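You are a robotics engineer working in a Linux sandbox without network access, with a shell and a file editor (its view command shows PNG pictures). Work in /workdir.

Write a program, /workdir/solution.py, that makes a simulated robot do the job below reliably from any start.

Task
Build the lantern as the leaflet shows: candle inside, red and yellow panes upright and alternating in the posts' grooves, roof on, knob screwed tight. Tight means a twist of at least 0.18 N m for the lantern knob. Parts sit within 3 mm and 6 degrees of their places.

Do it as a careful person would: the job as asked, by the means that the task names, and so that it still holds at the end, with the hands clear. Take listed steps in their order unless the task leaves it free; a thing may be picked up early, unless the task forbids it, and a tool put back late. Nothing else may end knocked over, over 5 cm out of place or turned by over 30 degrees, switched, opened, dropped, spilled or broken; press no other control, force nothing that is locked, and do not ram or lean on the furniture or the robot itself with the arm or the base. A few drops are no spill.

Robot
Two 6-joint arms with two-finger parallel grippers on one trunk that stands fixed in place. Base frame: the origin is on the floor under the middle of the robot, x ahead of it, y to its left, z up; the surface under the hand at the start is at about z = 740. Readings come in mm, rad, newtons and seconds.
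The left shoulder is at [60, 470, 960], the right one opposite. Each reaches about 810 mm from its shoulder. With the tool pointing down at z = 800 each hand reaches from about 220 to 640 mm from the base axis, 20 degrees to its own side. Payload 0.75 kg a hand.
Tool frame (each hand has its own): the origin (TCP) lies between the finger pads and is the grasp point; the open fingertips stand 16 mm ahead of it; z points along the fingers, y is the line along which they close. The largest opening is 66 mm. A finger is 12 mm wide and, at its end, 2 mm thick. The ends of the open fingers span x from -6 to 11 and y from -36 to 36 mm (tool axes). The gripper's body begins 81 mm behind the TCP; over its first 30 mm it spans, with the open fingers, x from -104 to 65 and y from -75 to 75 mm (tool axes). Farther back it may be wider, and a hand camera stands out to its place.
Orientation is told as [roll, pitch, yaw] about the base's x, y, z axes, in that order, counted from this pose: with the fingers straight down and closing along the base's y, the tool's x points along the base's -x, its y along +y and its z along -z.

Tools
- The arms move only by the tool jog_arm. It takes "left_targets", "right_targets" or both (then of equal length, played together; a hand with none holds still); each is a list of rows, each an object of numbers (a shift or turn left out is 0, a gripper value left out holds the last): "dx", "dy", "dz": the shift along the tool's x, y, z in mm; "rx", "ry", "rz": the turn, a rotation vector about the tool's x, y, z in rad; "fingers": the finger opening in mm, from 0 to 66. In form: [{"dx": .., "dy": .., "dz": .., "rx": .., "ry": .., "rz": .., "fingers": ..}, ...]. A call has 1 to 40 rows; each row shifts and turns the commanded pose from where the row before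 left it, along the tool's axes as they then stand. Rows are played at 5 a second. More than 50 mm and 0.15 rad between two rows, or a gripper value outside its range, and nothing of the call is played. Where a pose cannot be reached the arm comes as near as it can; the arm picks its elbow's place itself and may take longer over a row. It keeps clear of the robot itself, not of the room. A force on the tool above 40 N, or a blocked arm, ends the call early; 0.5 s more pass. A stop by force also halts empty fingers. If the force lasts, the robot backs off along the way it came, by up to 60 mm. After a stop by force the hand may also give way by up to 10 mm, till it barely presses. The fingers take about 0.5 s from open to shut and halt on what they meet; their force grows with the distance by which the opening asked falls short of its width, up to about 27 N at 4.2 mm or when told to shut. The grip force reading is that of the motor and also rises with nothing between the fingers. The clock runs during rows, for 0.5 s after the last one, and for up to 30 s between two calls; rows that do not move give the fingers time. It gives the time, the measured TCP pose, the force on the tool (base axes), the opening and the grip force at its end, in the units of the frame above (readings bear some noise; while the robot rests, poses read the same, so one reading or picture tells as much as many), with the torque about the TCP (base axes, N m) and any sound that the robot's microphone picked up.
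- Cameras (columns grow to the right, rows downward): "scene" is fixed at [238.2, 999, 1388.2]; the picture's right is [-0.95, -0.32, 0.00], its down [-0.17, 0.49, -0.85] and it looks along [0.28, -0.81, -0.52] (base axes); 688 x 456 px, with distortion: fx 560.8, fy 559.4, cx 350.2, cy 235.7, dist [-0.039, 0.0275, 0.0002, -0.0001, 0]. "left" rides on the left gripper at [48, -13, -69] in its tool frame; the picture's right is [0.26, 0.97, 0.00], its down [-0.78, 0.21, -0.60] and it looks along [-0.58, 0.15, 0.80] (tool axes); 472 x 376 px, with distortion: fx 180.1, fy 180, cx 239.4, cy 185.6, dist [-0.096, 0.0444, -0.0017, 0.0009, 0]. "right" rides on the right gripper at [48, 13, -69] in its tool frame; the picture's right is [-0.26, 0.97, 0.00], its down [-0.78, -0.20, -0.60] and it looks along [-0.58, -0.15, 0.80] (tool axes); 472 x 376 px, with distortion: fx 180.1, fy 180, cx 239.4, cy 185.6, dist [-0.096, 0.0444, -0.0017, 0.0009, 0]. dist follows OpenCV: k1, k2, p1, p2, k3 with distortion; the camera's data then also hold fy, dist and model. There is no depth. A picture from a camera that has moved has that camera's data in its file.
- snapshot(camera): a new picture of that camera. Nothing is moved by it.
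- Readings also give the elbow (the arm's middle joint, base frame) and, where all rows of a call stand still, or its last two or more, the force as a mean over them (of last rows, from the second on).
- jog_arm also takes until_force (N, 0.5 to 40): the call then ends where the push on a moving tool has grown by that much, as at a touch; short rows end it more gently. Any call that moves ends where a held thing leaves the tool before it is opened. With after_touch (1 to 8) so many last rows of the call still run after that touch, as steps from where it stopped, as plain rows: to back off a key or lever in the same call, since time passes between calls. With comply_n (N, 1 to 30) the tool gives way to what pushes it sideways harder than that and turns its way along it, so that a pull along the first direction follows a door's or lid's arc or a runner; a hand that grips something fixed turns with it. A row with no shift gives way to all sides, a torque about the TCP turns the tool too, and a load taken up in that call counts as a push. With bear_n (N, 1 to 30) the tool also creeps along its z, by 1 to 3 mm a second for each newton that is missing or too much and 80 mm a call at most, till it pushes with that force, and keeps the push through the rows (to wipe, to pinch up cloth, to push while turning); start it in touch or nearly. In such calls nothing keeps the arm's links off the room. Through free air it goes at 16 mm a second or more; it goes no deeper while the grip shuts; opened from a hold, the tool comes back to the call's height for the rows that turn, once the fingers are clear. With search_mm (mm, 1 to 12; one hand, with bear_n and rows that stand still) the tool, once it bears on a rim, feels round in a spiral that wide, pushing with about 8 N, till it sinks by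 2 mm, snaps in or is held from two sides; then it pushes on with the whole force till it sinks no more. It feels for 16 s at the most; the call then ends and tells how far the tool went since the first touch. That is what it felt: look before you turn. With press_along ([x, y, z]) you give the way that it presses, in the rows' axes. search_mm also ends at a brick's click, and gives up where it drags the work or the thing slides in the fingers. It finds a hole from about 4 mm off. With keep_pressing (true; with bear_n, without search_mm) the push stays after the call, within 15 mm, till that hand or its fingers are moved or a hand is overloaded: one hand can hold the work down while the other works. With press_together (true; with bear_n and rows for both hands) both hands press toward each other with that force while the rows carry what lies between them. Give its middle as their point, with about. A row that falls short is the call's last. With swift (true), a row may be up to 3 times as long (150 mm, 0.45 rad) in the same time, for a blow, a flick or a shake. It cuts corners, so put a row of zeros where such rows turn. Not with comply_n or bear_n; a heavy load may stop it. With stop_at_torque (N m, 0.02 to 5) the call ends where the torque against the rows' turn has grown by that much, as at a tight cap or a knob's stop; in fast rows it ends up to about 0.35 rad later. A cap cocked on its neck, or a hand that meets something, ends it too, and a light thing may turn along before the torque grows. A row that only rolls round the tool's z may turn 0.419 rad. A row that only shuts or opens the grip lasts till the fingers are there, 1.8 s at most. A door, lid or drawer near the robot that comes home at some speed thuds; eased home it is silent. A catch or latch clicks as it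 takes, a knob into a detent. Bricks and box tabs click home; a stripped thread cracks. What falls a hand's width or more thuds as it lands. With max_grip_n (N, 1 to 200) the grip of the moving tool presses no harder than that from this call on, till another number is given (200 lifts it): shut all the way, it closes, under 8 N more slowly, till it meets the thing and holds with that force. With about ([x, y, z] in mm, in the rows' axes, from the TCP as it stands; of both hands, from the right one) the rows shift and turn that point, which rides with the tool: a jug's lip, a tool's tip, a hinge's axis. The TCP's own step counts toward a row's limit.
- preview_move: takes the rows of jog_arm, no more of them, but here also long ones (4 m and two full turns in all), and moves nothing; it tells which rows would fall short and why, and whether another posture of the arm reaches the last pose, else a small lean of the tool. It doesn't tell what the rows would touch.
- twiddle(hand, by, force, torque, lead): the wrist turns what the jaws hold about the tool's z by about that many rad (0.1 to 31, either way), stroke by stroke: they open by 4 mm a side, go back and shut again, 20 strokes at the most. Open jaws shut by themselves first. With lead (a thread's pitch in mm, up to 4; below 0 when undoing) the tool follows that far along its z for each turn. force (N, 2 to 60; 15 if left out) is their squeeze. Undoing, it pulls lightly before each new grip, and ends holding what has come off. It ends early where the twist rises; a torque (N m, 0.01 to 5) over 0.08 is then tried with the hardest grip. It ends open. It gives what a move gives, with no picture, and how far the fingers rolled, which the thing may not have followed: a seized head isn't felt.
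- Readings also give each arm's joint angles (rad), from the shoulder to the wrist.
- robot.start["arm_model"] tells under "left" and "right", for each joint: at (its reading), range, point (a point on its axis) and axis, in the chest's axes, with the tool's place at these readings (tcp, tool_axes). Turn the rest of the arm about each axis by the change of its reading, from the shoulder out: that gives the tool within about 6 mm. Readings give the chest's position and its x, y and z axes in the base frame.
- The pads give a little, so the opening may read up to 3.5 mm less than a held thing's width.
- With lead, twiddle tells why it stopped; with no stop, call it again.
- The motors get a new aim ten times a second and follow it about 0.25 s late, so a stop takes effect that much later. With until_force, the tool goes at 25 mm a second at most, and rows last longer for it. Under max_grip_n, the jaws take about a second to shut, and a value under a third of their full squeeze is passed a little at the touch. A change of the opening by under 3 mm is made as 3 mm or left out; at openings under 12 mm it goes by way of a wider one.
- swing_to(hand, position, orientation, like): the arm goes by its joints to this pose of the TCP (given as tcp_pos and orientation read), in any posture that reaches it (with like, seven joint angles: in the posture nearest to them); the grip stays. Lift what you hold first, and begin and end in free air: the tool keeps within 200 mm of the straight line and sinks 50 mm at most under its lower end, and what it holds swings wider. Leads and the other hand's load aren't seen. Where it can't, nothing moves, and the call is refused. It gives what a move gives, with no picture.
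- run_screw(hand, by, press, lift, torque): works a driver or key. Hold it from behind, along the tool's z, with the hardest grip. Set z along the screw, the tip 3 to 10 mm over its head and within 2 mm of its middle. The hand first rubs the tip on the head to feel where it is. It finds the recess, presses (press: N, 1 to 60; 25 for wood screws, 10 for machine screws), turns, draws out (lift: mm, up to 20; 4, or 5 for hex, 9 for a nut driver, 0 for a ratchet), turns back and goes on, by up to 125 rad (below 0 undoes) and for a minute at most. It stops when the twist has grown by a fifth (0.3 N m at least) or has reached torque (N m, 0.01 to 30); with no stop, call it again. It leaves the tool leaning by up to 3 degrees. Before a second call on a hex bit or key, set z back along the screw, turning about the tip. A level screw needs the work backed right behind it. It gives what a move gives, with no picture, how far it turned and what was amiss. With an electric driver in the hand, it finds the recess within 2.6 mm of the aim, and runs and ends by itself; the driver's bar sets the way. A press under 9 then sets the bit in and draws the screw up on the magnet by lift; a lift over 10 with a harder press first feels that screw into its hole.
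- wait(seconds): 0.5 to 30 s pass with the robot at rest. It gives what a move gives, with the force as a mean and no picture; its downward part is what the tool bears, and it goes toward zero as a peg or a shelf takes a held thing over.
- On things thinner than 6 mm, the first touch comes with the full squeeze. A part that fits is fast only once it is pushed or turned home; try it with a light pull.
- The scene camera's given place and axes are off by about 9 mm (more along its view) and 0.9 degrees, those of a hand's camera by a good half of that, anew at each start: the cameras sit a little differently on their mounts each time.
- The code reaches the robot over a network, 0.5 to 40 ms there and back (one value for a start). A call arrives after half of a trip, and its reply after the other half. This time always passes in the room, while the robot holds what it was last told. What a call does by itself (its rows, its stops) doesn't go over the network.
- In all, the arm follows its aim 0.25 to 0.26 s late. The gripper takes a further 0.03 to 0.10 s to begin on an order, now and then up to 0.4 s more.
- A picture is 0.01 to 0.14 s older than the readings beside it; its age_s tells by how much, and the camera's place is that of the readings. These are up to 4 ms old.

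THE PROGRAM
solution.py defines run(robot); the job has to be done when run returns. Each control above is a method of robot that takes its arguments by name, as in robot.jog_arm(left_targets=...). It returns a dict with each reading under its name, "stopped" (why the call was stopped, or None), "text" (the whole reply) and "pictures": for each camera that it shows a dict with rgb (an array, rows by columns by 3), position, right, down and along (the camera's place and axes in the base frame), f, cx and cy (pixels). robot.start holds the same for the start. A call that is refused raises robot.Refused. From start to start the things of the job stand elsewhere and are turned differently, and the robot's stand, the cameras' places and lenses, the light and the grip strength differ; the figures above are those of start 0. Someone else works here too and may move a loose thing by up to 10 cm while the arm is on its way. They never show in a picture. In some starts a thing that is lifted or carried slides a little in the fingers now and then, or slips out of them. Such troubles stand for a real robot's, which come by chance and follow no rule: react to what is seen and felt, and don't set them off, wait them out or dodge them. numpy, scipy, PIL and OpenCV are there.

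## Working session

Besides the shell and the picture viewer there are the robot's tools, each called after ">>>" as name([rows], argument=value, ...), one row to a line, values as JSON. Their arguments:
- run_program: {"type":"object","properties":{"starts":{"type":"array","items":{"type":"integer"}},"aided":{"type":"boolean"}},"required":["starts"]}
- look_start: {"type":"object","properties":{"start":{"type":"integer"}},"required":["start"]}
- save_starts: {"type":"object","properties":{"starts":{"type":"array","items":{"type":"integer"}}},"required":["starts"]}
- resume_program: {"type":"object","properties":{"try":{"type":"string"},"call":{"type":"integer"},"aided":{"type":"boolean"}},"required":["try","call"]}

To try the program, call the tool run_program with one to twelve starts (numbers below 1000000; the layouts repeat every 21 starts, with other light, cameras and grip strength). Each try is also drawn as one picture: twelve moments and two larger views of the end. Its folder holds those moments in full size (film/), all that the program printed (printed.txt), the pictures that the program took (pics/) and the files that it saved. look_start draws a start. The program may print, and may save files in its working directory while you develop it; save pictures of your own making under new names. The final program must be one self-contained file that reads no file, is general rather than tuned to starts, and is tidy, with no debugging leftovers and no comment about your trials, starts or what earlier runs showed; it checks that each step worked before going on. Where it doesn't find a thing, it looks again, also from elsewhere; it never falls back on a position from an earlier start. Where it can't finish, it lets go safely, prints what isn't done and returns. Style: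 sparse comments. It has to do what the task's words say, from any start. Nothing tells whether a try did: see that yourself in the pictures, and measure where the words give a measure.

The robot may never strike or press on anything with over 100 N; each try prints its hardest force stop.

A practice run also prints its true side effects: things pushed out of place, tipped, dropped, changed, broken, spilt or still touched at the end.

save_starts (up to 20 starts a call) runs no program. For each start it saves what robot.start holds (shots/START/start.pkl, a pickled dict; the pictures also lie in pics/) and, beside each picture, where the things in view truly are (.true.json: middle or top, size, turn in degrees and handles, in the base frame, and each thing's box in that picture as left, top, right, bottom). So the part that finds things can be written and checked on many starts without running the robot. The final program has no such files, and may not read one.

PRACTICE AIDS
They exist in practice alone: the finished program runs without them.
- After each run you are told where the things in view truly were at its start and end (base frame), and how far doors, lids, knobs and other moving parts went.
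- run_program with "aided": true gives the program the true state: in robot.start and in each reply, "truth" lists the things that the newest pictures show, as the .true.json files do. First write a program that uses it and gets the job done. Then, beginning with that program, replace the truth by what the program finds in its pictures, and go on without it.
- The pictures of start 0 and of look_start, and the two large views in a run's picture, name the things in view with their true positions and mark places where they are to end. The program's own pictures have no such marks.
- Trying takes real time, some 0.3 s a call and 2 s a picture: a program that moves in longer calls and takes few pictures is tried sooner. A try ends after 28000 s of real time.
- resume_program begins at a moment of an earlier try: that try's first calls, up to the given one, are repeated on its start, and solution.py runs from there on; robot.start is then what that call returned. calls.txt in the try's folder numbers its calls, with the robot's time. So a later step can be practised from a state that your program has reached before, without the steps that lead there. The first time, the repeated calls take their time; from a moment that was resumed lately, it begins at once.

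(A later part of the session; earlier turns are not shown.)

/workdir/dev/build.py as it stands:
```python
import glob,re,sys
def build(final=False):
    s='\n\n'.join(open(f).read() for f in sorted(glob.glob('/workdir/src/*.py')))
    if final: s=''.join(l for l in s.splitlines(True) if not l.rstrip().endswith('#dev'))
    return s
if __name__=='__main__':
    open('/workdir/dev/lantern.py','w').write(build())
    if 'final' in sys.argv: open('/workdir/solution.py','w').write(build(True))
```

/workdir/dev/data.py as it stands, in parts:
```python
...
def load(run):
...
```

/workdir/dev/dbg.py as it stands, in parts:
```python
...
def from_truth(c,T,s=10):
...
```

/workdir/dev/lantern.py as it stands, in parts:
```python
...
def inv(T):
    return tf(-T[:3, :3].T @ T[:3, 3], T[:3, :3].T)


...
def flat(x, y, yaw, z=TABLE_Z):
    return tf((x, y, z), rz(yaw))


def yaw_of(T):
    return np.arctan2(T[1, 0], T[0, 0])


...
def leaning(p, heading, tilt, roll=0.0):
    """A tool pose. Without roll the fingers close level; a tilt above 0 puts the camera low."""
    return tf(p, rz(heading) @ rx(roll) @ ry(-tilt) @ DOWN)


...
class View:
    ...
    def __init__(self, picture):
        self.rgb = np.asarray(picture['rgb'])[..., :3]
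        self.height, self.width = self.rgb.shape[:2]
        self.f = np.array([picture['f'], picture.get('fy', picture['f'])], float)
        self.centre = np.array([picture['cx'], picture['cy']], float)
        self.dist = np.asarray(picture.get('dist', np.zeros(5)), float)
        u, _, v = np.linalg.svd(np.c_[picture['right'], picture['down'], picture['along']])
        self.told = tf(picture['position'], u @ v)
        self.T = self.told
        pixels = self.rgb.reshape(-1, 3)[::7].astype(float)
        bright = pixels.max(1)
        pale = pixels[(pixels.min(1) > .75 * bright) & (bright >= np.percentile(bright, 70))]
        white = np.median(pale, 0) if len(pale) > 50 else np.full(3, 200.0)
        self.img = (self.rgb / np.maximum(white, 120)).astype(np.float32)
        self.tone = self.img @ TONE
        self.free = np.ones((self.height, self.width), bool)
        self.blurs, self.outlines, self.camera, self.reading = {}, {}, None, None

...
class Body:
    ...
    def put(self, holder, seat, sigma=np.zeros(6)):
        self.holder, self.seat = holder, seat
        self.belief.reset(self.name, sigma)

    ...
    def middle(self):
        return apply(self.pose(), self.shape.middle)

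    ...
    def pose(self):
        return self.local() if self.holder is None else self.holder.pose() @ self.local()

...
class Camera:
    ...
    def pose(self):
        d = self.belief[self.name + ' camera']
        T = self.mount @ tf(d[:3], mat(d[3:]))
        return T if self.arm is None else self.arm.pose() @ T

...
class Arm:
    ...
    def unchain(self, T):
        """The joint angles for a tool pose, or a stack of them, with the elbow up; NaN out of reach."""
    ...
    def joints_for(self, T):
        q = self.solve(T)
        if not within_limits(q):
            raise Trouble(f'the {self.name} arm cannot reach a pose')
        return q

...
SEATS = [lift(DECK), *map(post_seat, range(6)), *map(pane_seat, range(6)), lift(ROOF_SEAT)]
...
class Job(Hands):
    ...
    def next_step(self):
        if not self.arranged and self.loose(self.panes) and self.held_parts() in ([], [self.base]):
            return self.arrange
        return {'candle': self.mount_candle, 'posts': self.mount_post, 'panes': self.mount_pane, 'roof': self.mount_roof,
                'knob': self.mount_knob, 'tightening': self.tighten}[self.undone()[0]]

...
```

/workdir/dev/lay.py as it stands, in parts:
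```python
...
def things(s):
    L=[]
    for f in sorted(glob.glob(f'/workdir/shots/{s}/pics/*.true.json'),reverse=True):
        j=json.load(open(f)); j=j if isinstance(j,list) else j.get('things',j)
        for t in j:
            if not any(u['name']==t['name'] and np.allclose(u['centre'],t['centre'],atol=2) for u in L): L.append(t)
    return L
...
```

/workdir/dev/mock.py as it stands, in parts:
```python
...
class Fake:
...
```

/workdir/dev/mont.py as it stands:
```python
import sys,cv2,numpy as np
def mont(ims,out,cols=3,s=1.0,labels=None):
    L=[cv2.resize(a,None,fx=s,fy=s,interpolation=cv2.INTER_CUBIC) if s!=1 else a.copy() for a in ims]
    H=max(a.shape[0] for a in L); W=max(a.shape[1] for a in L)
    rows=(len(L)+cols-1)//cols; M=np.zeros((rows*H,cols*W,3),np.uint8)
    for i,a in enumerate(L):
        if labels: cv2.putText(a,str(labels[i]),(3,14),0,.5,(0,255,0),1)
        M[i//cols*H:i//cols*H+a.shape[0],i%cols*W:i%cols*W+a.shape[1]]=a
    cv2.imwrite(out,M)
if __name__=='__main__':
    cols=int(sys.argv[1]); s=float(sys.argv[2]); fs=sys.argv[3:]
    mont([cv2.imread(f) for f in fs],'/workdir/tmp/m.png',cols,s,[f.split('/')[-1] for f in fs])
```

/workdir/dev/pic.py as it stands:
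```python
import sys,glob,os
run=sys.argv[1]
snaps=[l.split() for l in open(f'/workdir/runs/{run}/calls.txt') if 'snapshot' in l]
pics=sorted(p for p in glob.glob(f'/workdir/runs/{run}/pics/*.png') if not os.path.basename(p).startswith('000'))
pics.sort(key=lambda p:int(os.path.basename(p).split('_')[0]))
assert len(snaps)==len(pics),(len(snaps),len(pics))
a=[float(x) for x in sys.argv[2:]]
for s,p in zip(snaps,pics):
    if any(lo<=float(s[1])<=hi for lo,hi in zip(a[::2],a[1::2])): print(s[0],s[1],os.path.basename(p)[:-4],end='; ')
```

```bash
cd /workdir && cat dev/dbg.py dev/mock.py dev/m10.py
```

```text
import pickle, time, os
import lantern as LN
from lantern import *
np.set_printoptions(precision=2,suppress=True,linewidth=200)
def draw(view,s=2,tint=True):
    im=cv2.resize(view.rgb[...,::-1],None,fx=s,fy=s,interpolation=cv2.INTER_CUBIC)
    if tint:
        m=cv2.resize((~view.free).astype('uint8'),None,fx=s,fy=s); im[cv2.morphologyEx(m,cv2.MORPH_GRADIENT,np.ones((2,2)))>0]=(255,120,0)
    for b,E in getattr(view,'outlines',{}).items():
        uv=getattr(E,'final',E.uv); miss=np.abs(((uv-E.found)*E.normal).sum(1))
        for u,w,m in zip(uv,E.weight,miss):
            x,y=np.round((u+.5)*s-.5).astype(int); im[max(y,0):y+(2 if s>2 else 1),max(x,0):x+(2 if s>2 else 1)]=(0,255,0) if w>0 and m<1 else (255,0,255)
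    return im
class Rec:
    """records all calls"""
    def __init__(s,robot): s.robot=robot; s.log=[('start',{},robot.start)]; s.start=robot.start; s.Refused=robot.Refused; s.truth=robot.start.get('truth'); s.n=0
    def __getattr__(s,n):
        def f(**k):
            r=getattr(s.robot,n)(**k); s.n+=1; s.log.append((n,k,{**r,'pictures':{c:{x:y for x,y in p.items() if x!='rgb'} for c,p in (r.get('pictures') or {}).items()}}))
            if r.get('truth'): s.truth=r['truth']
            if r.get('stopped'): print('   STOP',s.n,n,r['stopped'][:150])
            elif 'out of reach' in r.get('text',''): print('   REACH',s.n,r['text'].splitlines()[-1][:150])
            return r
        return f
    def save(s): pickle.dump(s.log,open('log.pkl','wb'))
    def true(s,name): return [(t['centre'],t['yaw'],t['tilt']) for t in s.truth if name in t['name']]
def hook(rec,quiet=False):
    os.makedirs('ov',exist_ok=True); ab=LN.absorb
    def absorb(belief,view,camera,bodies,backdrop):
        bodies=list(bodies); ab(belief,view,camera,bodies,backdrop)
        for b,E in view.outlines.items(): E.final=view.project(apply(b.pose(),E.X))
        if not bodies or 'finger' in bodies[0].name: return
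        cv2.imwrite(f'ov/{rec.n:04d}_{camera.name}.jpg',draw(view,3),[1,88])
        if not quiet: print(f'  [{rec.n} {camera.name}]',' '.join(f"{b.name.replace(' ','')}:{b.fit:.2f}/{b.points}" for b in bodies if b.points))
    LN.absorb=absorb
def from_truth(c,T,s=10):
    def one(n): return [t for t in T if n in t['name']]
    sg=[s,s,0,0,0,s/100]
    for b,n in ((c.base,'base'),(c.roof,'roof'),(c.candle,'candle')):
        t=one(n)[0]; b.put(None,flat(*t['centre'][:2],np.radians(t['yaw'])),sg if n!='candle' else [s,s,0,0,0,0])
    t=one('knob')[0]; c.knob.put(None,flat(*t['centre'][:2],np.radians(t['yaw']),754)@turn(ry(np.pi/2))@lift(-20),[0,s,s,.2,0,0])
    ts=one('post'); c.post_rack.put(None,flat(*np.mean([t['centre'][:2] for t in ts],0),np.radians(ts[0]['yaw'])),sg)
    for k,p in enumerate(c.posts): p.put(c.post_rack,tf((25*(1-2*(k//3)),55*(k%3-1),22.)),[.2,.2,0,.005,.005,.02])
    ts=one('pane'); c.pane_rack.put(None,flat(*np.mean([t['centre'][:2] for t in ts],0),np.radians(ts[0]['yaw']))@tf((0,2.8,0)),sg)
    for k,p in enumerate(c.panes): p.put(c.pane_rack,tf((93*(k%3-1),32*(2*(k//3)-1),8.),rx(.052)),[.4,.3,0,.01,.002,.005])
    for k,p in enumerate(c.panes): p.shape=PANES[RED if k%2 else YELLOW]
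    X=np.vstack([apply(b.pose(),b.shape.corners) for b in c.bodies])[:,:2]; c.span=np.array([X.min(0),X.max(0)])
def _named():
    D={n:getattr(LN,n) for n in ('BASE','ROOF','CANDLE','KNOB','POST_RACK','PANE_RACK','POST')}
    D.update({f'pane{k}':v for k,v in enumerate(PANES.values())}); D.update({f'tip{k}':v for k,v in FINGERTIPS.items()})
    for n in dir(LN):
        if n.endswith('_HANDLING'): D.update({f'{n}{k}':h for k,h in enumerate(getattr(LN,n).holds)})
    return D
def dump(c,path,extra=None):
    ids={id(v):k for k,v in _named().items()}; ids[id(c.robot)]='robot'
    class P(pickle.Pickler):
        def persistent_id(s,o): return 'rgb' if isinstance(o,np.ndarray) and o.ndim==3 and o.shape[0]>300 else ids.get(id(o))
    with open(path,'wb') as f: P(f).dump((c,extra))
def undump(path,robot=None):
    D=_named(); D['robot']=robot; D['rgb']=None
    class U(pickle.Unpickler):
        def persistent_load(s,k): return D[k]
    return U(open(path,'rb')).load()
def dumps(rec,d='ck'):
    os.makedirs(d,exist_ok=True); sg=Job.sight; ns=Job.next_step; rc=Job.recover
    def sight(c,arm,*b,**k): dump(c,f'{d}/s{rec.n+1}.pkl',(arm,b,k)); return sg(c,arm,*b,**k)
    def next_step(c): dump(c,f'{d}/c{rec.n}.pkl'); f=ns(c); print(f'STEP {f.__name__} call {rec.n}'); return f
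    def recover(c): dump(c,f'{d}/r{rec.n}.pkl'); return rc(c)
    Job.sight=sight; Job.next_step=next_step; Job.recover=recover
def st(a,tag='',goal=None):
    r=a.reply; T=a.pose(); n=a.name
    e='' if goal is None else (inv(goal)@T)[:3,3].round(1)
    if tag=='shut': print(f"   {tag} n={a.robot.n} t={r['time']:.0f} err={e} w={a.opening}")
def tb(c,e):
    import traceback
    print('  TROUBLE',getattr(c.robot,'n',''),e,'@'+'/'.join(f.name for f in traceback.extract_tb(e.__traceback__)[1:]))
def sp(c,body,seat,tag):
    tip=(0,0,-TENON*(body in c.posts))
    D=inv(c.base.pose()@seat)@body.pose(); a=body.holder; r=a.reply
    x=f" inhand={(c.belief[body.name]*[1,1,1,57,57,57]).round(1)} fit={body.fit:.2f}/{body.points}"
    if tag=='inspected': return print('   insp'+x)
    print(f"   {tag:8s} t={r['time']:.0f} tip={(apply(D,tip)-tip).round(1)} rot={(rv(D[:3,:3])*57.3).round(1)} Fz={r[a.name+'_wrist_force'][2]}"+(x if tag[:4]=='over' and not body.name.startswith(('post','pane')) else ''))
LN.st=st; LN.sp=sp; LN.tb=tb
def near(rec,c,body):
    n=body.name.split()[0]; m=body.middle(); L=sorted(rec.true(n),key=lambda t:norm(t[0]-m)); print('   TRUE',body.name,L[:1],'est',m.round(1),round(np.degrees(yaw_of(body.pose()))))
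def calibrate(c):
    big=[c.base,c.roof,c.post_rack,c.pane_rack]
    for a,R in ((c.left,c.post_rack),(c.right,c.pane_rack)):
        p=R.pose()[:3,3]; d=p[:2]-a.shoulder[:2]; h=np.arctan2(d[1],d[0]); p=np.r_[a.shoulder[:2]+unit(d)*min(norm(d),430),1020]
        for i,(dh,t) in enumerate(((0,0),(-1.3*a.side,0),(-2.2*a.side,-.5),(1.2*a.side,-.3))):
            c.go(a,leaning(p,h+dh,t),40); c.look(a,big if i<2 else None,fingers=True)
        park(c,a)
def park(c,a): c.park(a)

def slide_test(c,arm,tag):
    if not hasattr(c.robot,'snapshot'): return
    body=c.held(arm); b=c.belief; views=[c.look_around([]),c.look(arm,[])]; x,P,seat=b.x,b.P,body.seat; z0=body.middle()[2]; out=[]
    for drop in (-16,-8,0,8,16):
        b.x,b.P=x.copy(),P.copy(); body.seat=inv(arm.pose())@lift(-drop)@arm.pose()@seat; c.doubt(body,2); o=[]
        for v in views:
            c.take_in(v); o.append((round(body.fit,2),body.points))
        out.append((o,round(z0-body.middle()[2],1)))
    b.x,b.P,body.seat=x,P,seat
    print('SLIDE',tag,body.name.split()[0],body.grasp.hold.tilt,repr(out).replace('np.float64',''))
LN.slide_test=slide_test
import os; os.environ['OMP_NUM_THREADS']=os.environ['OPENBLAS_NUM_THREADS']='1'
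from dbg import *; import lay,sys,io,contextlib,traceback
class Fake:
    Refused=Exception
    def __init__(s,st): s.start=st
rows=[0]
def follow(a,path,fingers=None,**k):
    a.q=np.array(path[-1]); rows[0]+=len(path)+3
    if fingers is not None: a.opening=fingers
def grip(a,o): a.opening=o if o else a.want; rows[0]+=6
Arm.follow=follow; Arm.grip=grip; Arm.settle=lambda *a,**k:True
LN.st=LN.sp=lambda *a:None
tk=Job.take
def take(c,b,p,*a,**k): p.arm.want=p.hold.width; return tk(c,b,p,*a,**k)
Job.take=take; Job.look=Job.sight=lambda *a,**k:[]
def roll(a,x,step,**k): a.q=a.q+[0,0,0,0,0,x]; return 'torque' if k else None
Arm.roll=roll; Arm.torque=lambda a:.3+a.q[5]*9; Job.watch=lambda c,l:None
gk=Job.grip_knob
def grip_knob(c,a,r): a.want=28; c.knob.put(c.base,lift(KNOB_SEAT)); return gk(c,a,r)
Job.grip_knob=grip_knob
def one(s,jit=0):
    c=Job(Fake(pickle.load(open(f'/workdir/shots/{s}/start.pkl','rb')))); from_truth(c,lay.things(s)); rows[0]=0
    for a in c.arms: a.q=a.joints_for(leaning((330,a.side*520,1050),0,0))
    out=io.StringIO(); t0=time.time(); res='ok'
    with contextlib.redirect_stdout(out):
        try:
            for n in range(30):
                if not c.undone(): break
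                step=c.next_step()
                step()
            else: res='LOOP'
        except Trouble as e: res=f'FAIL {step.__name__} {e} @'+'/'.join(f'{f.name}' for f in traceback.extract_tb(e.__traceback__)[2:]).replace('take/take','take')
    L=out.getvalue().splitlines()
    def short(l):
        w=l.replace('[',' ').replace(']',' ').split()
        if w[0]!='fetch': return l if w[0]=='site' else ''
        n=w[1]; cost,ch=w[-5:-3]
        if (n=='post' and float(cost)<3) or (n=='pane' and float(cost)<7) or (n=='roof' and float(cost)<2): return ''
        return f"{n}:{cost}/{ch}"+(f"@{w[-3]}{w[-2]}" if float(w[-1])<760 and n!='base' else '')
    print(s,res,f'cpu{time.time()-t0:.0f} move{rows[0]/5:.0f}s |',' '.join(filter(None,map(short,L))),flush=True)
if __name__=='__main__':
    from multiprocessing import Pool
    S=[int(a) for a in sys.argv[1:]] or range(20)
    with Pool(2) as p: p.map(one,S,1)
from mock import *
import mock
class R(Fake):
    def wait(s,**k): return None
mock.Fake=R
Job.recover=lambda c:None
LN.tb=lambda c,t:print('fetch TROUBLE',str(t).replace(' ','_'),'0 x 0 0 900',file=sys.stderr)
ch=Job.choose; n=[0]
def choose(c,bodies,*a,**k): return None if bodies==[c.base] and c.base.holder and n[0]==1 else ch(c,bodies,*a,**k)
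sd=Job.set_down
def set_down(c,arm,T,level=False):
    if c.held(arm) is c.base and n[0]<2: n[0]=1; raise Trouble('provoked')
    return sd(c,arm,T,level)
lg=Job.let_go
def let_go(c,arm): lg(c,arm); n[0]=2; print('let go at',c.base.pose()[:3,3].round(),file=sys.stderr)
Job.choose,Job.set_down,Job.let_go=choose,set_down,let_go
ns=Job.next_step
def first_step(c): Job.next_step=ns; return c.build
for s in (7,12):
    n[0]=0; Job.next_step=first_step; one(s)
```

```bash
cd /workdir/runs/052_start85/pics && python3 /workdir/dev/mont.py 4 0.85 464_right.png 475_right.png 484_right.png 492_right.png 496_right.png 501_right.png 511_right.png 518_left.png 529_left.png 534_left.png 537_left.png 539_left.png
```

```text
(no output)
```

View /workdir/tmp/m.png

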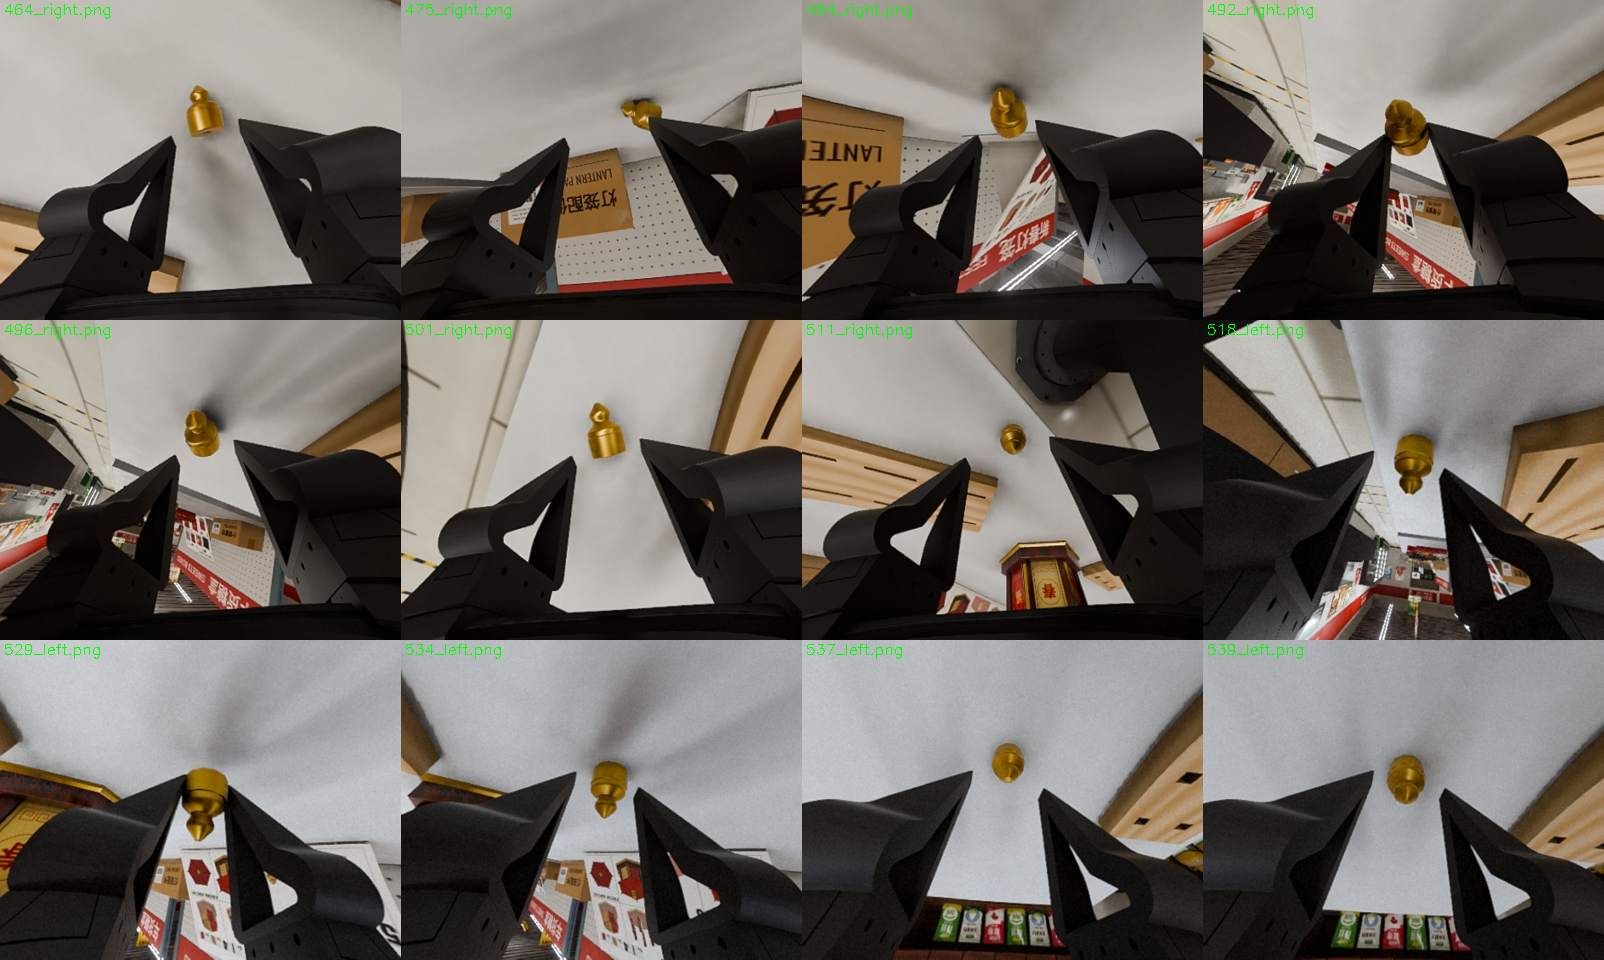

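```bash
cd /workdir/dev && python3 build.py && cat lay.py && cat > m13.py <<'E'
from mock import *
import json
s=1
c=Job(Fake(pickle.load(open(f'/workdir/shots/{s}/start.pkl','rb')))); from_truth(c,lay.things(s))
print(c.span, c.base.pose()[:3,3], c.knob.middle(), c.roof.middle())
for a in c.arms: a.q=a.joints_for(leaning((330,a.side*520,1050),0,0))
c.base.put(None,flat(458,193,yaw_of(c.base.pose())))
for p,seat in zip([c.candle,*c.posts,*c.panes,c.roof],SEATS): p.put(c.base,seat)
c.knob.put(None,flat(542,417,0)); c.arranged=True
J=json.load(open('/workdir/runs/052_start85/pics/539_left.json')); print(J.keys())
C=np.eye(4); C[:3,0]=J['right']; C[:3,1]=J['down']; C[:3,2]=J['along']; C[:3,3]=J['position']
T=C@inv(c.left.camera.mount); print(T.round(2), c.left.unchain(T))
print(c.next_step()); c.next_step()()
E
python3 m13.py 2>&1 | tail -20
```

```text
import json,glob,pickle,numpy as np,cv2
def things(s):
    L=[]
    for f in sorted(glob.glob(f'/workdir/shots/{s}/pics/*.true.json'),reverse=True):
        j=json.load(open(f)); j=j if isinstance(j,list) else j.get('things',j)
        for t in j:
            if not any(u['name']==t['name'] and np.allclose(u['centre'],t['centre'],atol=2) for u in L): L.append(t)
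    return L
if __name__=='__main__':
    from mont import mont
    ims=[]
    for s in range(20):
        L=things(s); k=.25; im=np.full((200,380,3),255,np.uint8)
        P=lambda p:(int(190-p[1]*k),int(215-p[0]*k))
        for y in (470,-470):
            for r in (490,600): cv2.circle(im,P((60,y)),int(r*k),(200,200,200),1)
        cv2.line(im,P((290,800)),P((290,-800)),(200,200,200))
        for t in L:
            n=t['name']; c=t['centre']; a=np.radians(t['yaw']); d=np.array([np.cos(a),np.sin(a)])
            if 'base' in n: cv2.circle(im,P(c),int(100*k),(0,0,120),2)
            elif 'roof' in n: cv2.circle(im,P(c),int(110*k),(0,0,255),1)
            elif 'candle' in n: cv2.circle(im,P(c),int(17*k),(255,0,0),-1)
            elif 'knob' in n: cv2.arrowedLine(im,P(c[:2]-30*d),P(c[:2]+30*d),(0,140,0),1,tipLength=.4)
        for n,(l,w) in (('post',(100,170)),('pane',(270,110))):
            ts=[t for t in L if n in t['name']]
            if len(ts)!=6: print(s,n,len(ts))
            c=np.mean([t['centre'][:2] for t in ts],0); a=np.radians(ts[0]['yaw']); R=np.array([[np.cos(a),-np.sin(a)],[np.sin(a),np.cos(a)]])
            cv2.polylines(im,[np.array([P(c+R@[i*l/2,j*w/2]) for i,j in ((1,1),(1,-1),(-1,-1),(-1,1))])],True,(0,120,200),1)
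        ims.append(im)
    mont(ims,'/workdir/tmp/m.png',4,1,list(range(20)))
[[ 303.36 -296.64]
 [ 697.84  567.02]] [545. 167. 740.] [ 684.12 -179.86  754.  ] [591.  455.  769.5]
dict_keys(['position', 'right', 'down', 'along', 'f', 'cx', 'cy', 'fy', 'dist', 'model', 'age_s'])
[[ -0.19  -0.98   0.04 542.31]
 [ -0.98   0.19   0.04 412.3 ]
 [ -0.05  -0.03  -1.   782.66]
 [  0.     0.     0.     1.  ]] [-0.14  0.68  1.52  0.06  0.91 -1.55]
<bound method Job.mount_knob of <lantern.Job object at 0x7fee98e07b60>>
fetch knob 0.5 l0 [458. 193. 934.]
   seated knob [0. 0. 0.] 0.00/0
```

View /workdir/runs/052_start83/film.png

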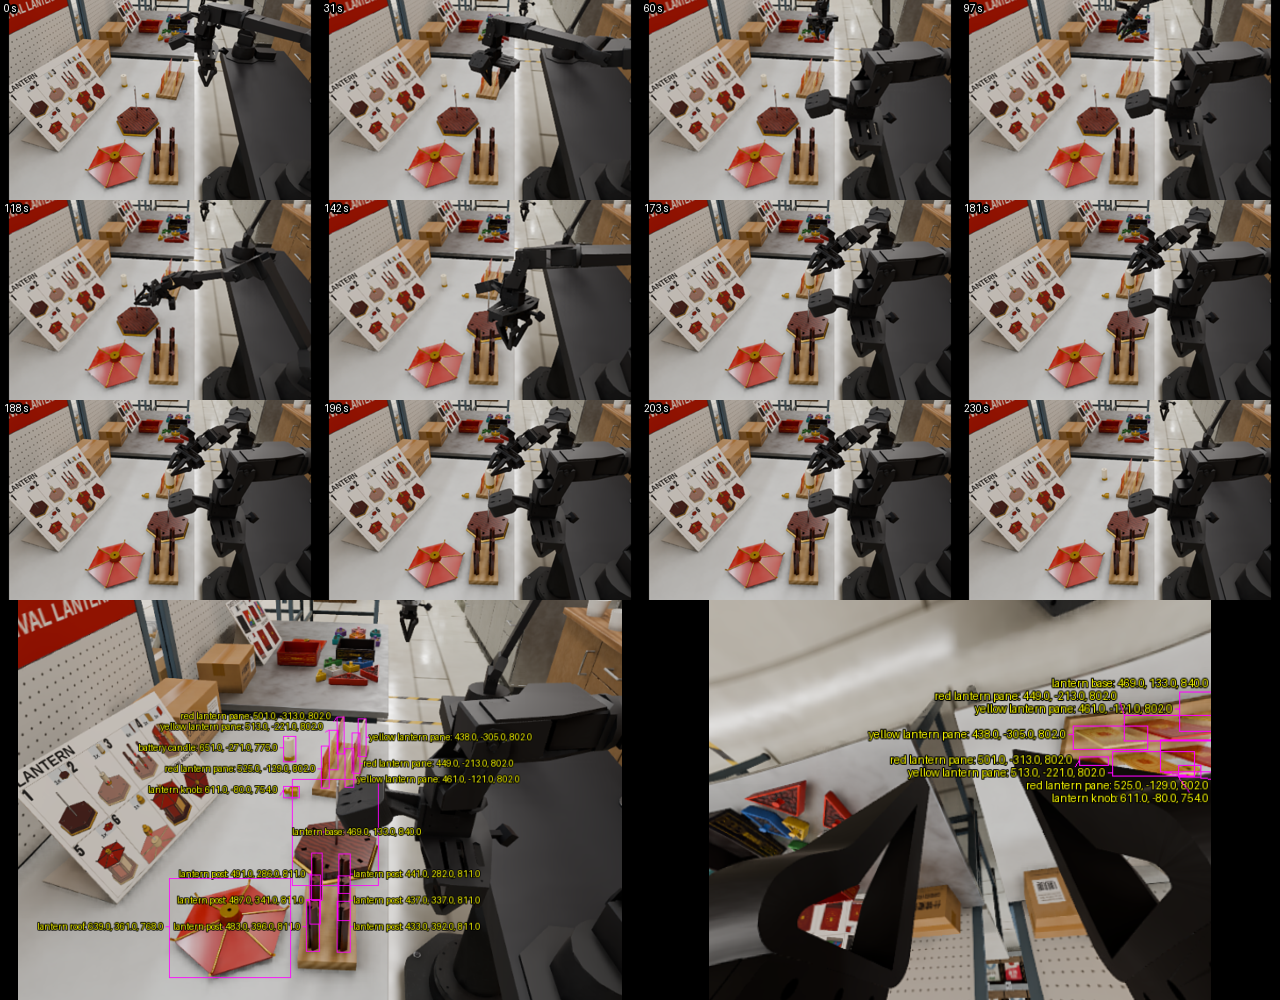

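```bash
cd /workdir/dev && cat > m13.py <<'E'
from mock import *
import json
s=1
rng=np.random.default_rng(0)
for it in range(60):
    c=Job(Fake(pickle.load(open(f'/workdir/shots/{s}/start.pkl','rb')))); from_truth(c,lay.things(s))
    for a in c.arms:
        c.belief.x[c.belief.index([a.name+' zeros']) if hasattr(c.belief,'index') else c.belief.slots[a.name+' zeros']]=rng.normal(0,1,6)*[.02,.012,.012,.06,.05,.06]
        a.q=a.joints_for(leaning((330,a.side*520,1050),0,0))
    c.base.put(None,flat(458,193,rng.random()*6.28))
    for p,seat in zip([c.candle,*c.posts,*c.panes,c.roof],SEATS): p.put(c.base,seat)
    c.knob.put(None,flat(542,417,rng.random())); c.arranged=True; c.knob.tumbled=True
    try:
        with contextlib.redirect_stdout(io.StringIO()): c.next_step()()
    except Trouble as e: print(it,e,c.left.q)
print('done')
E
sed -n 1,80p ../src/c_vision.py | grep -n "class Belief" -A45
```

```text
(no output)
```

```bash
cd /workdir/dev && grep -n "class Belief" -A100 lantern.py | sed -n 1,110p
```

```text
436:class Belief:
437-    """One Gaussian over the arms' errors and the poses of all things, in named blocks."""
438-
439-    def __init__(self):
440-        self.x, self.P, self.blocks = np.zeros(0), np.zeros((0, 0)), {}
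441-
442-    def reset(self, name, sigma):
443-        if name not in self.blocks:
444-            self.blocks[name] = np.arange(len(sigma)) + len(self.x)
445-            self.x, self.P = np.pad(self.x, (0, len(sigma))), np.pad(self.P, (0, len(sigma)))
446-        i = self.blocks[name]
447-        self.x[i] = self.P[i, :] = self.P[:, i] = 0
448-        self.loosen(name, sigma)
449-
450-    def loosen(self, name, sigma, basis=None):
451-        i = self.blocks[name]
452-        root = np.diag(sigma) if basis is None else basis * sigma
453-        self.P[np.ix_(i, i)] += root @ root.T
454-
455-    def __getitem__(self, name):
456-        return self.x[self.blocks[name]]
457-
458-    def slopes(self, pose, names):
459-        """The twist of pose() per unit of each state."""
460-        J, start = np.zeros((6, len(self.x))), pose()
461-        for i in np.concatenate([self.blocks[n] for n in names]):
462-            if self.P[i, i] > 0:
463-                self.x[i] += 1e-5
464-                moved = pose()
465-                self.x[i] -= 1e-5
466-                S = moved[:3, :3] @ start[:3, :3].T
467-                J[:, i] = np.r_[moved[:3, 3] - start[:3, 3], S[2, 1], S[0, 2], S[1, 0]] * 1e5
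468-        return J
469-
470-
471-class Body:
472-    """A thing whose pose is that of its holder (None for the room), a seat on it and a small unknown rest."""
473-
474-    def __init__(self, belief, name, shape):
475-        self.belief, self.name, self.shape = belief, name, shape
476-        self.holder = self.seat = self.grasp = self.home = None
477-        self.fit, self.points, self.missing, self.tumbled = 0.0, 0, False, False
478-        self.leans, self.shown_at = [], []
479-
480-    def put(self, holder, seat, sigma=np.zeros(6)):
481-        self.holder, self.seat = holder, seat
482-        self.belief.reset(self.name, sigma)
483-
484-    def loosen(self, sigma, frame):
485-        """Adds doubt along and about the axes of a frame in the room."""
486-        F = inv(self.pose()) @ frame
487-        R = F[:3, :3]
488-        self.belief.loosen(self.name, sigma, np.block([[R, np.cross(F[:3, 3], R.T).T], [np.zeros((3, 3)), R]]))
489-
490-    def middle(self):
491-        return apply(self.pose(), self.shape.middle)
492-
493-    def root(self):
494-        """The body that bears this one and is itself in a hand or on the table."""
495-        return self.holder.root() if isinstance(self.holder, Body) else self
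496-
497-    def local(self):
498-        d = self.belief[self.name]
499-        return self.seat @ tf(d[:3], mat(d[3:]))
500-
501-    def pose(self):
502-        return self.local() if self.holder is None else self.holder.pose() @ self.local()
503-
504-    def names(self):
505-        return [self.name] + ([] if self.holder is None else self.holder.names())
506-
507-    def seen(self, fit=.6, points=12):
508-        return self.fit >= fit and self.points >= points
509-
510-
511-def relative_slopes(belief, camera, body, camera_slopes):
512-    """Twist of the body against the camera, about the body's origin, per unit of each state."""
513-    J = belief.slopes(body.pose, body.names()) - camera_slopes
514-    J[:3] -= np.cross(camera_slopes[3:].T, body.pose()[:3, 3] - camera.pose()[:3, 3]).T
515-    return J
516-
517-
518-def twist_slopes(view, T, X, pivot=None):
519-    """Pixels per unit of twist of the pose T about its origin or a pivot: points x 2 x 6."""
520-    W = apply(T, X)
521-    A = view.slopes(W)
522-    return np.concatenate([A, np.cross((W - (T[:3, 3] if pivot is None else pivot))[:, None], A)], 2)
523-
524-
525-def search(parts, spread, effort=1.0):
526-    """The (score, twist) that lays some (view, outline, slopes) best on their pictures; spread is its covariance."""
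527-    total = sum(len(outline) for _, outline, _ in parts)
528-    pick = slice(None, None, total // 120 + 1)
529-    values, vectors = np.linalg.eigh(spread)
530-    root = vectors * np.sqrt(np.maximum(values, 0))
531-    Bs = [A[pick] @ root for _, _, A in parts]
532-    B = np.concatenate(Bs)
533-    sharpness = np.einsum('nck,ncl->kl', B, B) / len(B)
534-    rng = np.random.default_rng(0)
535-    mean, cov = np.zeros(6), np.eye(6) * 1.4
536-    for count, blur in ((2500, 2.2), (700, 1.7), (400, 1.3), (300, 1.0)):
```

```bash
cd /workdir/dev && sed -i "s/c.belief.x\[c.belief.index.*zeros'\]\]=/c.belief.x[c.belief.blocks[a.name+' zeros']]=/" m13.py && time python3 m13.py 2>&1 | tail -20
```

```text
done
real	0m44.387s
user	0m44.162s
sys	0m0.154s
```

View /workdir/runs/052_start112/film.png

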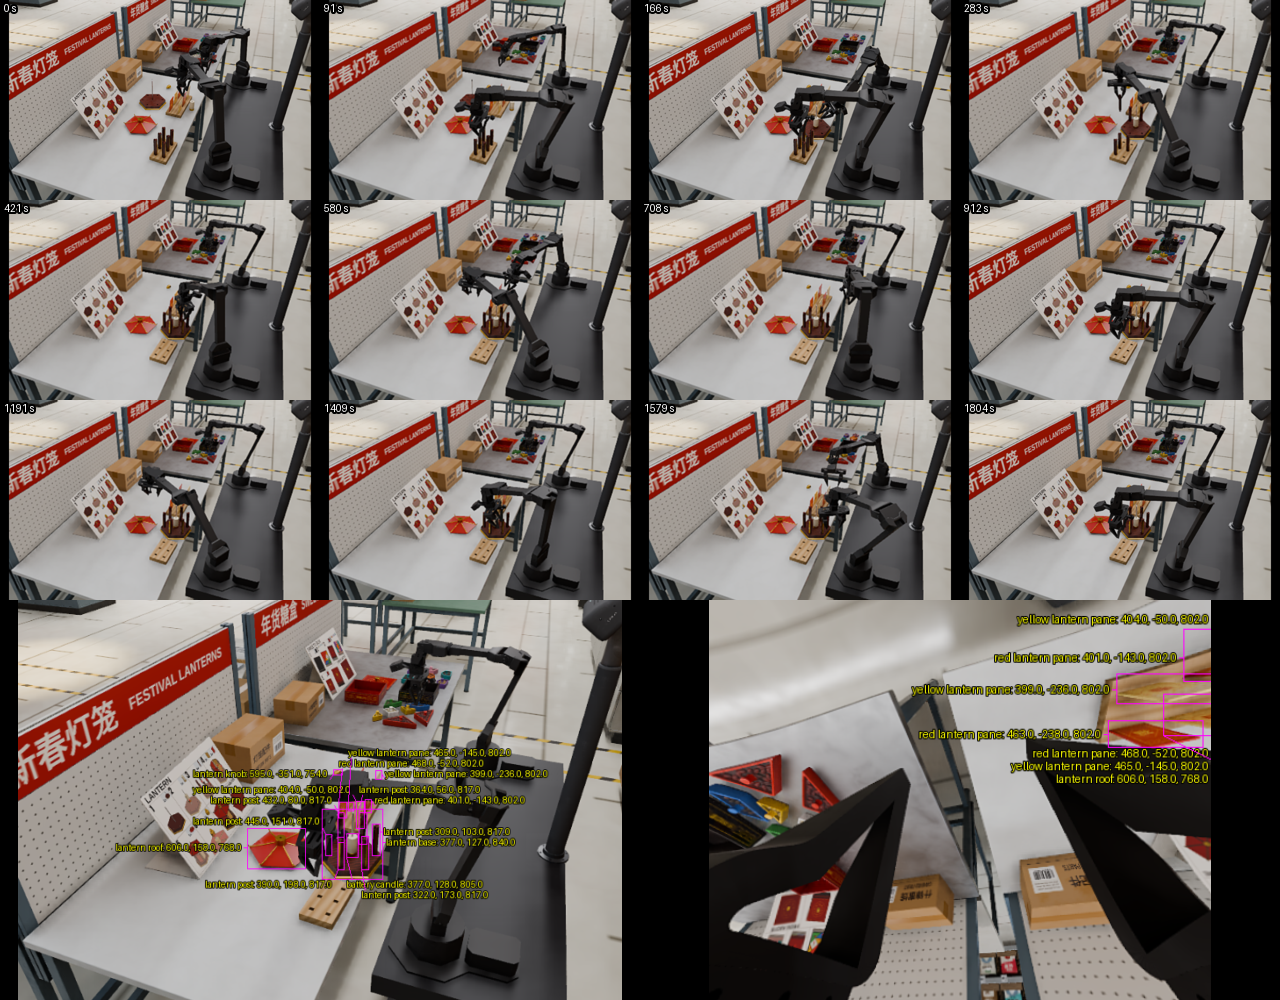

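```bash
cd /workdir && grep -n "wait\|swing" runs/052_start112/calls.txt | tr '\n' ';'; sed -n 1,149p src/f_find.py
```

```text
1:1 0.8 s swing_to;3:3 7.9 s swing_to;211:211 419.7 s wait;269:269 580.4 s wait;319:319 737.7 s wait;369:369 893.3 s wait;419:419 1049.6 s wait;469:469 1205.6 s wait;518:518 1327.5 s wait;566:566 1473.6 s wait;616:616 1629.9 s wait;# ---------------------------------------------------------------- finding things on the table

CELL = 4.0
MAP_X, MAP_Y = np.arange(230, 900, CELL), np.arange(-760, 860, CELL)
MAP = grid(MAP_X, MAP_Y).reshape(len(MAP_X), -1, 2)
OUTLOOKS = ((400, 430, 1070, 0, .1), (380, 170, 1060, 0, 0), (490, 140, 1040, -.5, .3), (460, 330, 1040, -1.4, 0),
            (570, 300, 1030, -2.7, -.5), (440, 230, 1030, 1.1, 0))
GLANCES = np.array([leaning((0, 0, 0), heading, tilt) @ tf((15, side * distance, -distance)) for heading, tilt, side, distance
                    in grid(circle(12), (0, -.35, .35, -.7, .7, -1, 1), (0, -.45, .45), (70, 120, 190, 250, 330))])


def lying(shape, droop=0.0):
    T = turn(ry(np.pi / 2 + droop)) @ tf(-shape.middle)
    return lift(-apply(T, shape.corners)[:, 2].min()) @ T


def spun(yaws, T=np.eye(4)):
    return [turn(rz(yaw)) @ T for yaw in yaws]


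# For each shape: a colour that gives it away, and the ways in which it then rests on the table.
FACING = np.linspace(-1.3, 1.3, 17)
SIGNS = {
    BASE: [(WOOD, spun(circle(6) / 6))],
    ROOF: [(RED, spun(circle(6) / 6))],
    POST_RACK: [(PINE, spun(np.pi + FACING))],
    PANE_RACK: [(PINE, spun(FACING - np.pi / 2))],
    CANDLE: [(GOLD, spun([0])), (GREY, spun([0]))],
    KNOB: [(GOLD, spun([0]) + spun(circle(16), lying(KNOB)))],
}
AFTER_A_FALL = {
    CANDLE: [(LYING_CANDLE, GOLD, spun(circle(20), lying(CANDLE)))],
    KNOB: [(KNOB, GOLD, spun(circle(16), lying(KNOB, .34)))],
}
SURROUNDINGS = Shape(*lathe(ANY, (34, -12), (34, 12)))


def chroma(rgb):
    rgb = np.asarray(rgb, np.float32)
    return (rgb - rgb.mean(-1, keepdims=True)) / (rgb.sum(-1, keepdims=True) + .1)


def likeness(rgb, colour):
    if colour == GREY:
        around = cv2.morphologyEx(rgb, cv2.MORPH_CLOSE, np.ones((9, 9)))
        dots = np.clip(((around - rgb).min(-1) - .04) / .15, 0, 1) * np.clip((around.min(-1) - .85) / .15, 0, 1)
        return cv2.dilate(dots, np.ones((3, 3)))
    seen, due = chroma(rgb), chroma(colour)
    along = seen @ unit(due).astype(np.float32)
    return np.clip((along / norm(due) - .4) / .35, 0, 1) * np.clip((along / (norm(seen) + 1e-6) - .9) / .06, 0, 1)


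def covered(view, scene, margin=5):
    mask = np.zeros(view.free.shape, np.uint8)
    for shape, T in scene:
        for solid in shape.solids:
            uv = view.project(apply(T, solid.corners))
            if np.abs(uv).max() < 2000:
                cv2.fillConvexPoly(mask, cv2.convexHull(np.round(uv).astype(np.int32)), 1)
    return cv2.dilate(mask, np.ones((margin, margin))) > 0


def colour_map(views, colour, height, scene):
    """How much each cell of the table, at a height over it, shows a colour that the scene does not explain."""
    X = np.dstack([MAP, np.full(MAP.shape[:2], TABLE_Z + height)])
    total = np.zeros((*MAP.shape[:2], 2))
    for view in views:
        free = view.free & ~covered(view, scene)
        uv = view.project(X)
        weight = view.sees(uv) * np.minimum(500 / norm(X - view.T[:3, 3]), 1.3) ** 2
        total += sample(np.dstack([likeness(view.img, colour) * free, free]).astype(np.float32), uv) * weight[..., None]
    return (total[..., 0] / np.maximum(total[..., 1], .5)).astype(np.float32)


def stencil(points):
    """A filter for the colour map that answers to a patch of this outline with none of its colour around."""
    size = int(norm(points).max() / CELL) + 6
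    inside = np.zeros((2 * size + 1,) * 2, np.uint8)
    cv2.fillConvexPoly(inside, cv2.convexHull(np.round(points[:, ::-1] / CELL + size).astype(np.int32)), 1)
    rim = cv2.dilate(inside, np.ones((11, 11))) - cv2.dilate(inside, np.ones((3, 3)))
    return (inside / inside.sum() - rim / rim.sum()).astype(np.float32)


def gold_share(views, T, scene):
    """How much of the gold around it a knob at T would account for."""
    own, total = 0, 1e-6
    for view in views:
        around = covered(view, [(SURROUNDINGS, tf(apply(T, (0, 0, 14))))]) & view.free & ~covered(view, scene)
        gold = likeness(view.img, GOLD) * around
        own, total = own + gold[covered(view, [(KNOB, T)], 3)].sum(), total + gold.sum()
    return own / total


def guesses(views, shape, colour, rests, scene, allowed):
    """Yields (strength, rough poses) for each place at which the colour hints at the shape."""
    corners = np.vstack([solid.corners for solid in shape.solids if solid.colour == colour])
    patches = [apply(rest, corners) for rest in rests]
    colours = colour_map(views, colour, patches[0][:, 2].mean(), scene)
    heat = np.array([cv2.filter2D(colours, -1, stencil(patch[:, :2] - patch[:, :2].mean(0)), borderType=cv2.BORDER_CONSTANT)
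                     for patch in patches]) * allowed
    least = max(.25 * heat.max(), .15) if shape.radius > 80 else .04
    for _ in range(3 if shape.radius > 80 else 24 if colour == GREY else 8):
        best, i, j = np.unravel_index(heat.argmax(), heat.shape)
        here = heat[:, i, j].copy()
        if here[best] < least:
            return
        yield here[best], [tf((*(MAP[i, j] - patches[k][:, :2].mean(0)), TABLE_Z)) @ rests[k]
                           for k in np.argsort(-here)[:3 if shape.radius > 80 else 24] if here[k] > .6 * here[best]]
        heat[:, norm(MAP - MAP[i, j]) < max(.4 * shape.radius, 24)] = 0


def align(views, group, T, scene, shift, spin, lean):
    """Slides and turns some (shape, seat) on the table from T to where their edges show best: (score, pose)."""
    pivot, members = apply(T, group[0][0].middle), [(shape, T @ seat) for shape, seat in group]
    fits = [(group[0][0].radius / 4, 0.0, np.zeros(6))]
    for view in views:
        outlines = [(Outline(view, *member, [m for m in members if m is not member] + scene), member[1]) for member in members]
        parts = [(view, outline, twist_slopes(view, M, outline.X, pivot)) for outline, M in outlines if len(outline) > 3]
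        if parts:
            spread = np.diag([shift, shift, 150 * lean, lean, lean, spin]) ** 2
            fits.append((sum(len(outline) for _, outline, _ in parts), *search(parts, spread, .4 if lean else .15)))
    points, scores, _ = zip(*fits)
    d = max(fits, key=lambda fit: fit[0] * fit[1])[2]
    return np.average(scores, weights=points), tf(pivot + [*d[:2], 0], rz(d[5])) @ tf(-pivot) @ T


class Lookout(Cell):
    def scene_without(self, body):
        return [(b.shape, b.pose()) for b in self.placed() if body not in (b, b.root())]

    def spot(self, views, body, near=None, radius=150, shunned=(), lean=0.0):
        """The (score, pose) at which a thing, with all that it bears, shows best on the table."""
        scene, found = self.scene_without(body), [(0.0, None, body.shape)]
        for view in views:
            self.take_in(view, [])
        allowed = np.minimum(*(norm(MAP - arm.shoulder[:2]) for arm in self.arms)) < 830
        allowed &= self.floor_gaps(MAP, [body]) > 0
        if self.span is not None:
            allowed &= self.within_bounds(MAP)
        for place in shunned:
            allowed &= norm(MAP - place[:2]) > 25
        if near is not None:
            allowed &= norm(MAP - near[:2]) < radius
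        usual = CANDLE if body is self.candle else body.shape
        for shape, colour, rests in [(usual, *sign) for sign in SIGNS[usual]] + AFTER_A_FALL.get(usual, []) * body.tumbled:
            group = [(shape, np.eye(4))] + [(b.shape, b.local()) for b in self.bodies if b.holder is body]
            for strength, poses in guesses(views, shape, colour, rests, scene, allowed):
                X = apply(poses[0], shape.points)
                best = sorted(views, key=lambda v: -v.sees(v.project(X)).mean() * v.f[0] / norm(X[0] - v.T[:3, 3]))[:3]
```

```bash
cd /workdir && python3 dev/pic.py 052_start112 360 460; echo; sed -n 180,225p runs/052_start112/calls.txt | tr '\n' ';'
```

```text
178 364.5 208_left; 180 366.6 210_left; 182 369.0 212_left; 189 380.1 220_left; 190 380.7 221_scene; 192 386.1 223_left; 194 388.5 225_left; 200 399.4 231_scene; 201 399.4 232_left; 203 408.1 234_left; 210 417.6 241_left; 215 423.9 247_left; 217 426.9 249_left; 219 432.2 251_left; 221 434.6 253_left; 223 441.5 255_scene; 225 446.3 257_left; 228 457.8 260_right; 
180 366.6 s snapshot;181 369.0 s jog_arm;182 369.0 s snapshot;183 371.6 s jog_arm;184 373.7 s jog_arm;185 375.2 s jog_arm;186 376.4 s jog_arm;187 378.5 s jog_arm;188 380.1 s jog_arm;189 380.1 s snapshot;190 380.7 s snapshot;191 386.1 s jog_arm;192 386.1 s snapshot;193 388.5 s jog_arm;194 388.5 s snapshot;195 390.8 s jog_arm;196 392.1 s jog_arm;197 393.8 s jog_arm;198 395.3 s jog_arm;199 399.4 s jog_arm;200 399.4 s snapshot;201 399.4 s snapshot;202 408.1 s jog_arm;203 408.1 s snapshot;204 410.2 s jog_arm;205 412.1 s jog_arm;206 413.6 s jog_arm;207 414.7 s jog_arm;208 416.1 s jog_arm;209 417.6 s jog_arm;210 417.6 s snapshot;211 419.7 s wait;212 421.0 s jog_arm;213 422.7 s jog_arm;214 423.9 s jog_arm;215 423.9 s snapshot;216 426.9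 s jog_arm;217 426.9 s snapshot;218 432.2 s jog_arm;219 432.2 s snapshot;220 434.6 s jog_arm;221 434.6 s snapshot;222 441.4 s jog_arm;223 441.5 s snapshot;224 446.3 s jog_arm;225 446.3 s snapshot;
```

```bash
cd /workdir/runs/052_start112/pics && python3 /workdir/dev/mont.py 4 0.9 220_left.png 232_left.png 234_left.png 241_left.png 247_left.png 249_left.png 251_left.png 253_left.png
```

```text
(no output)
```

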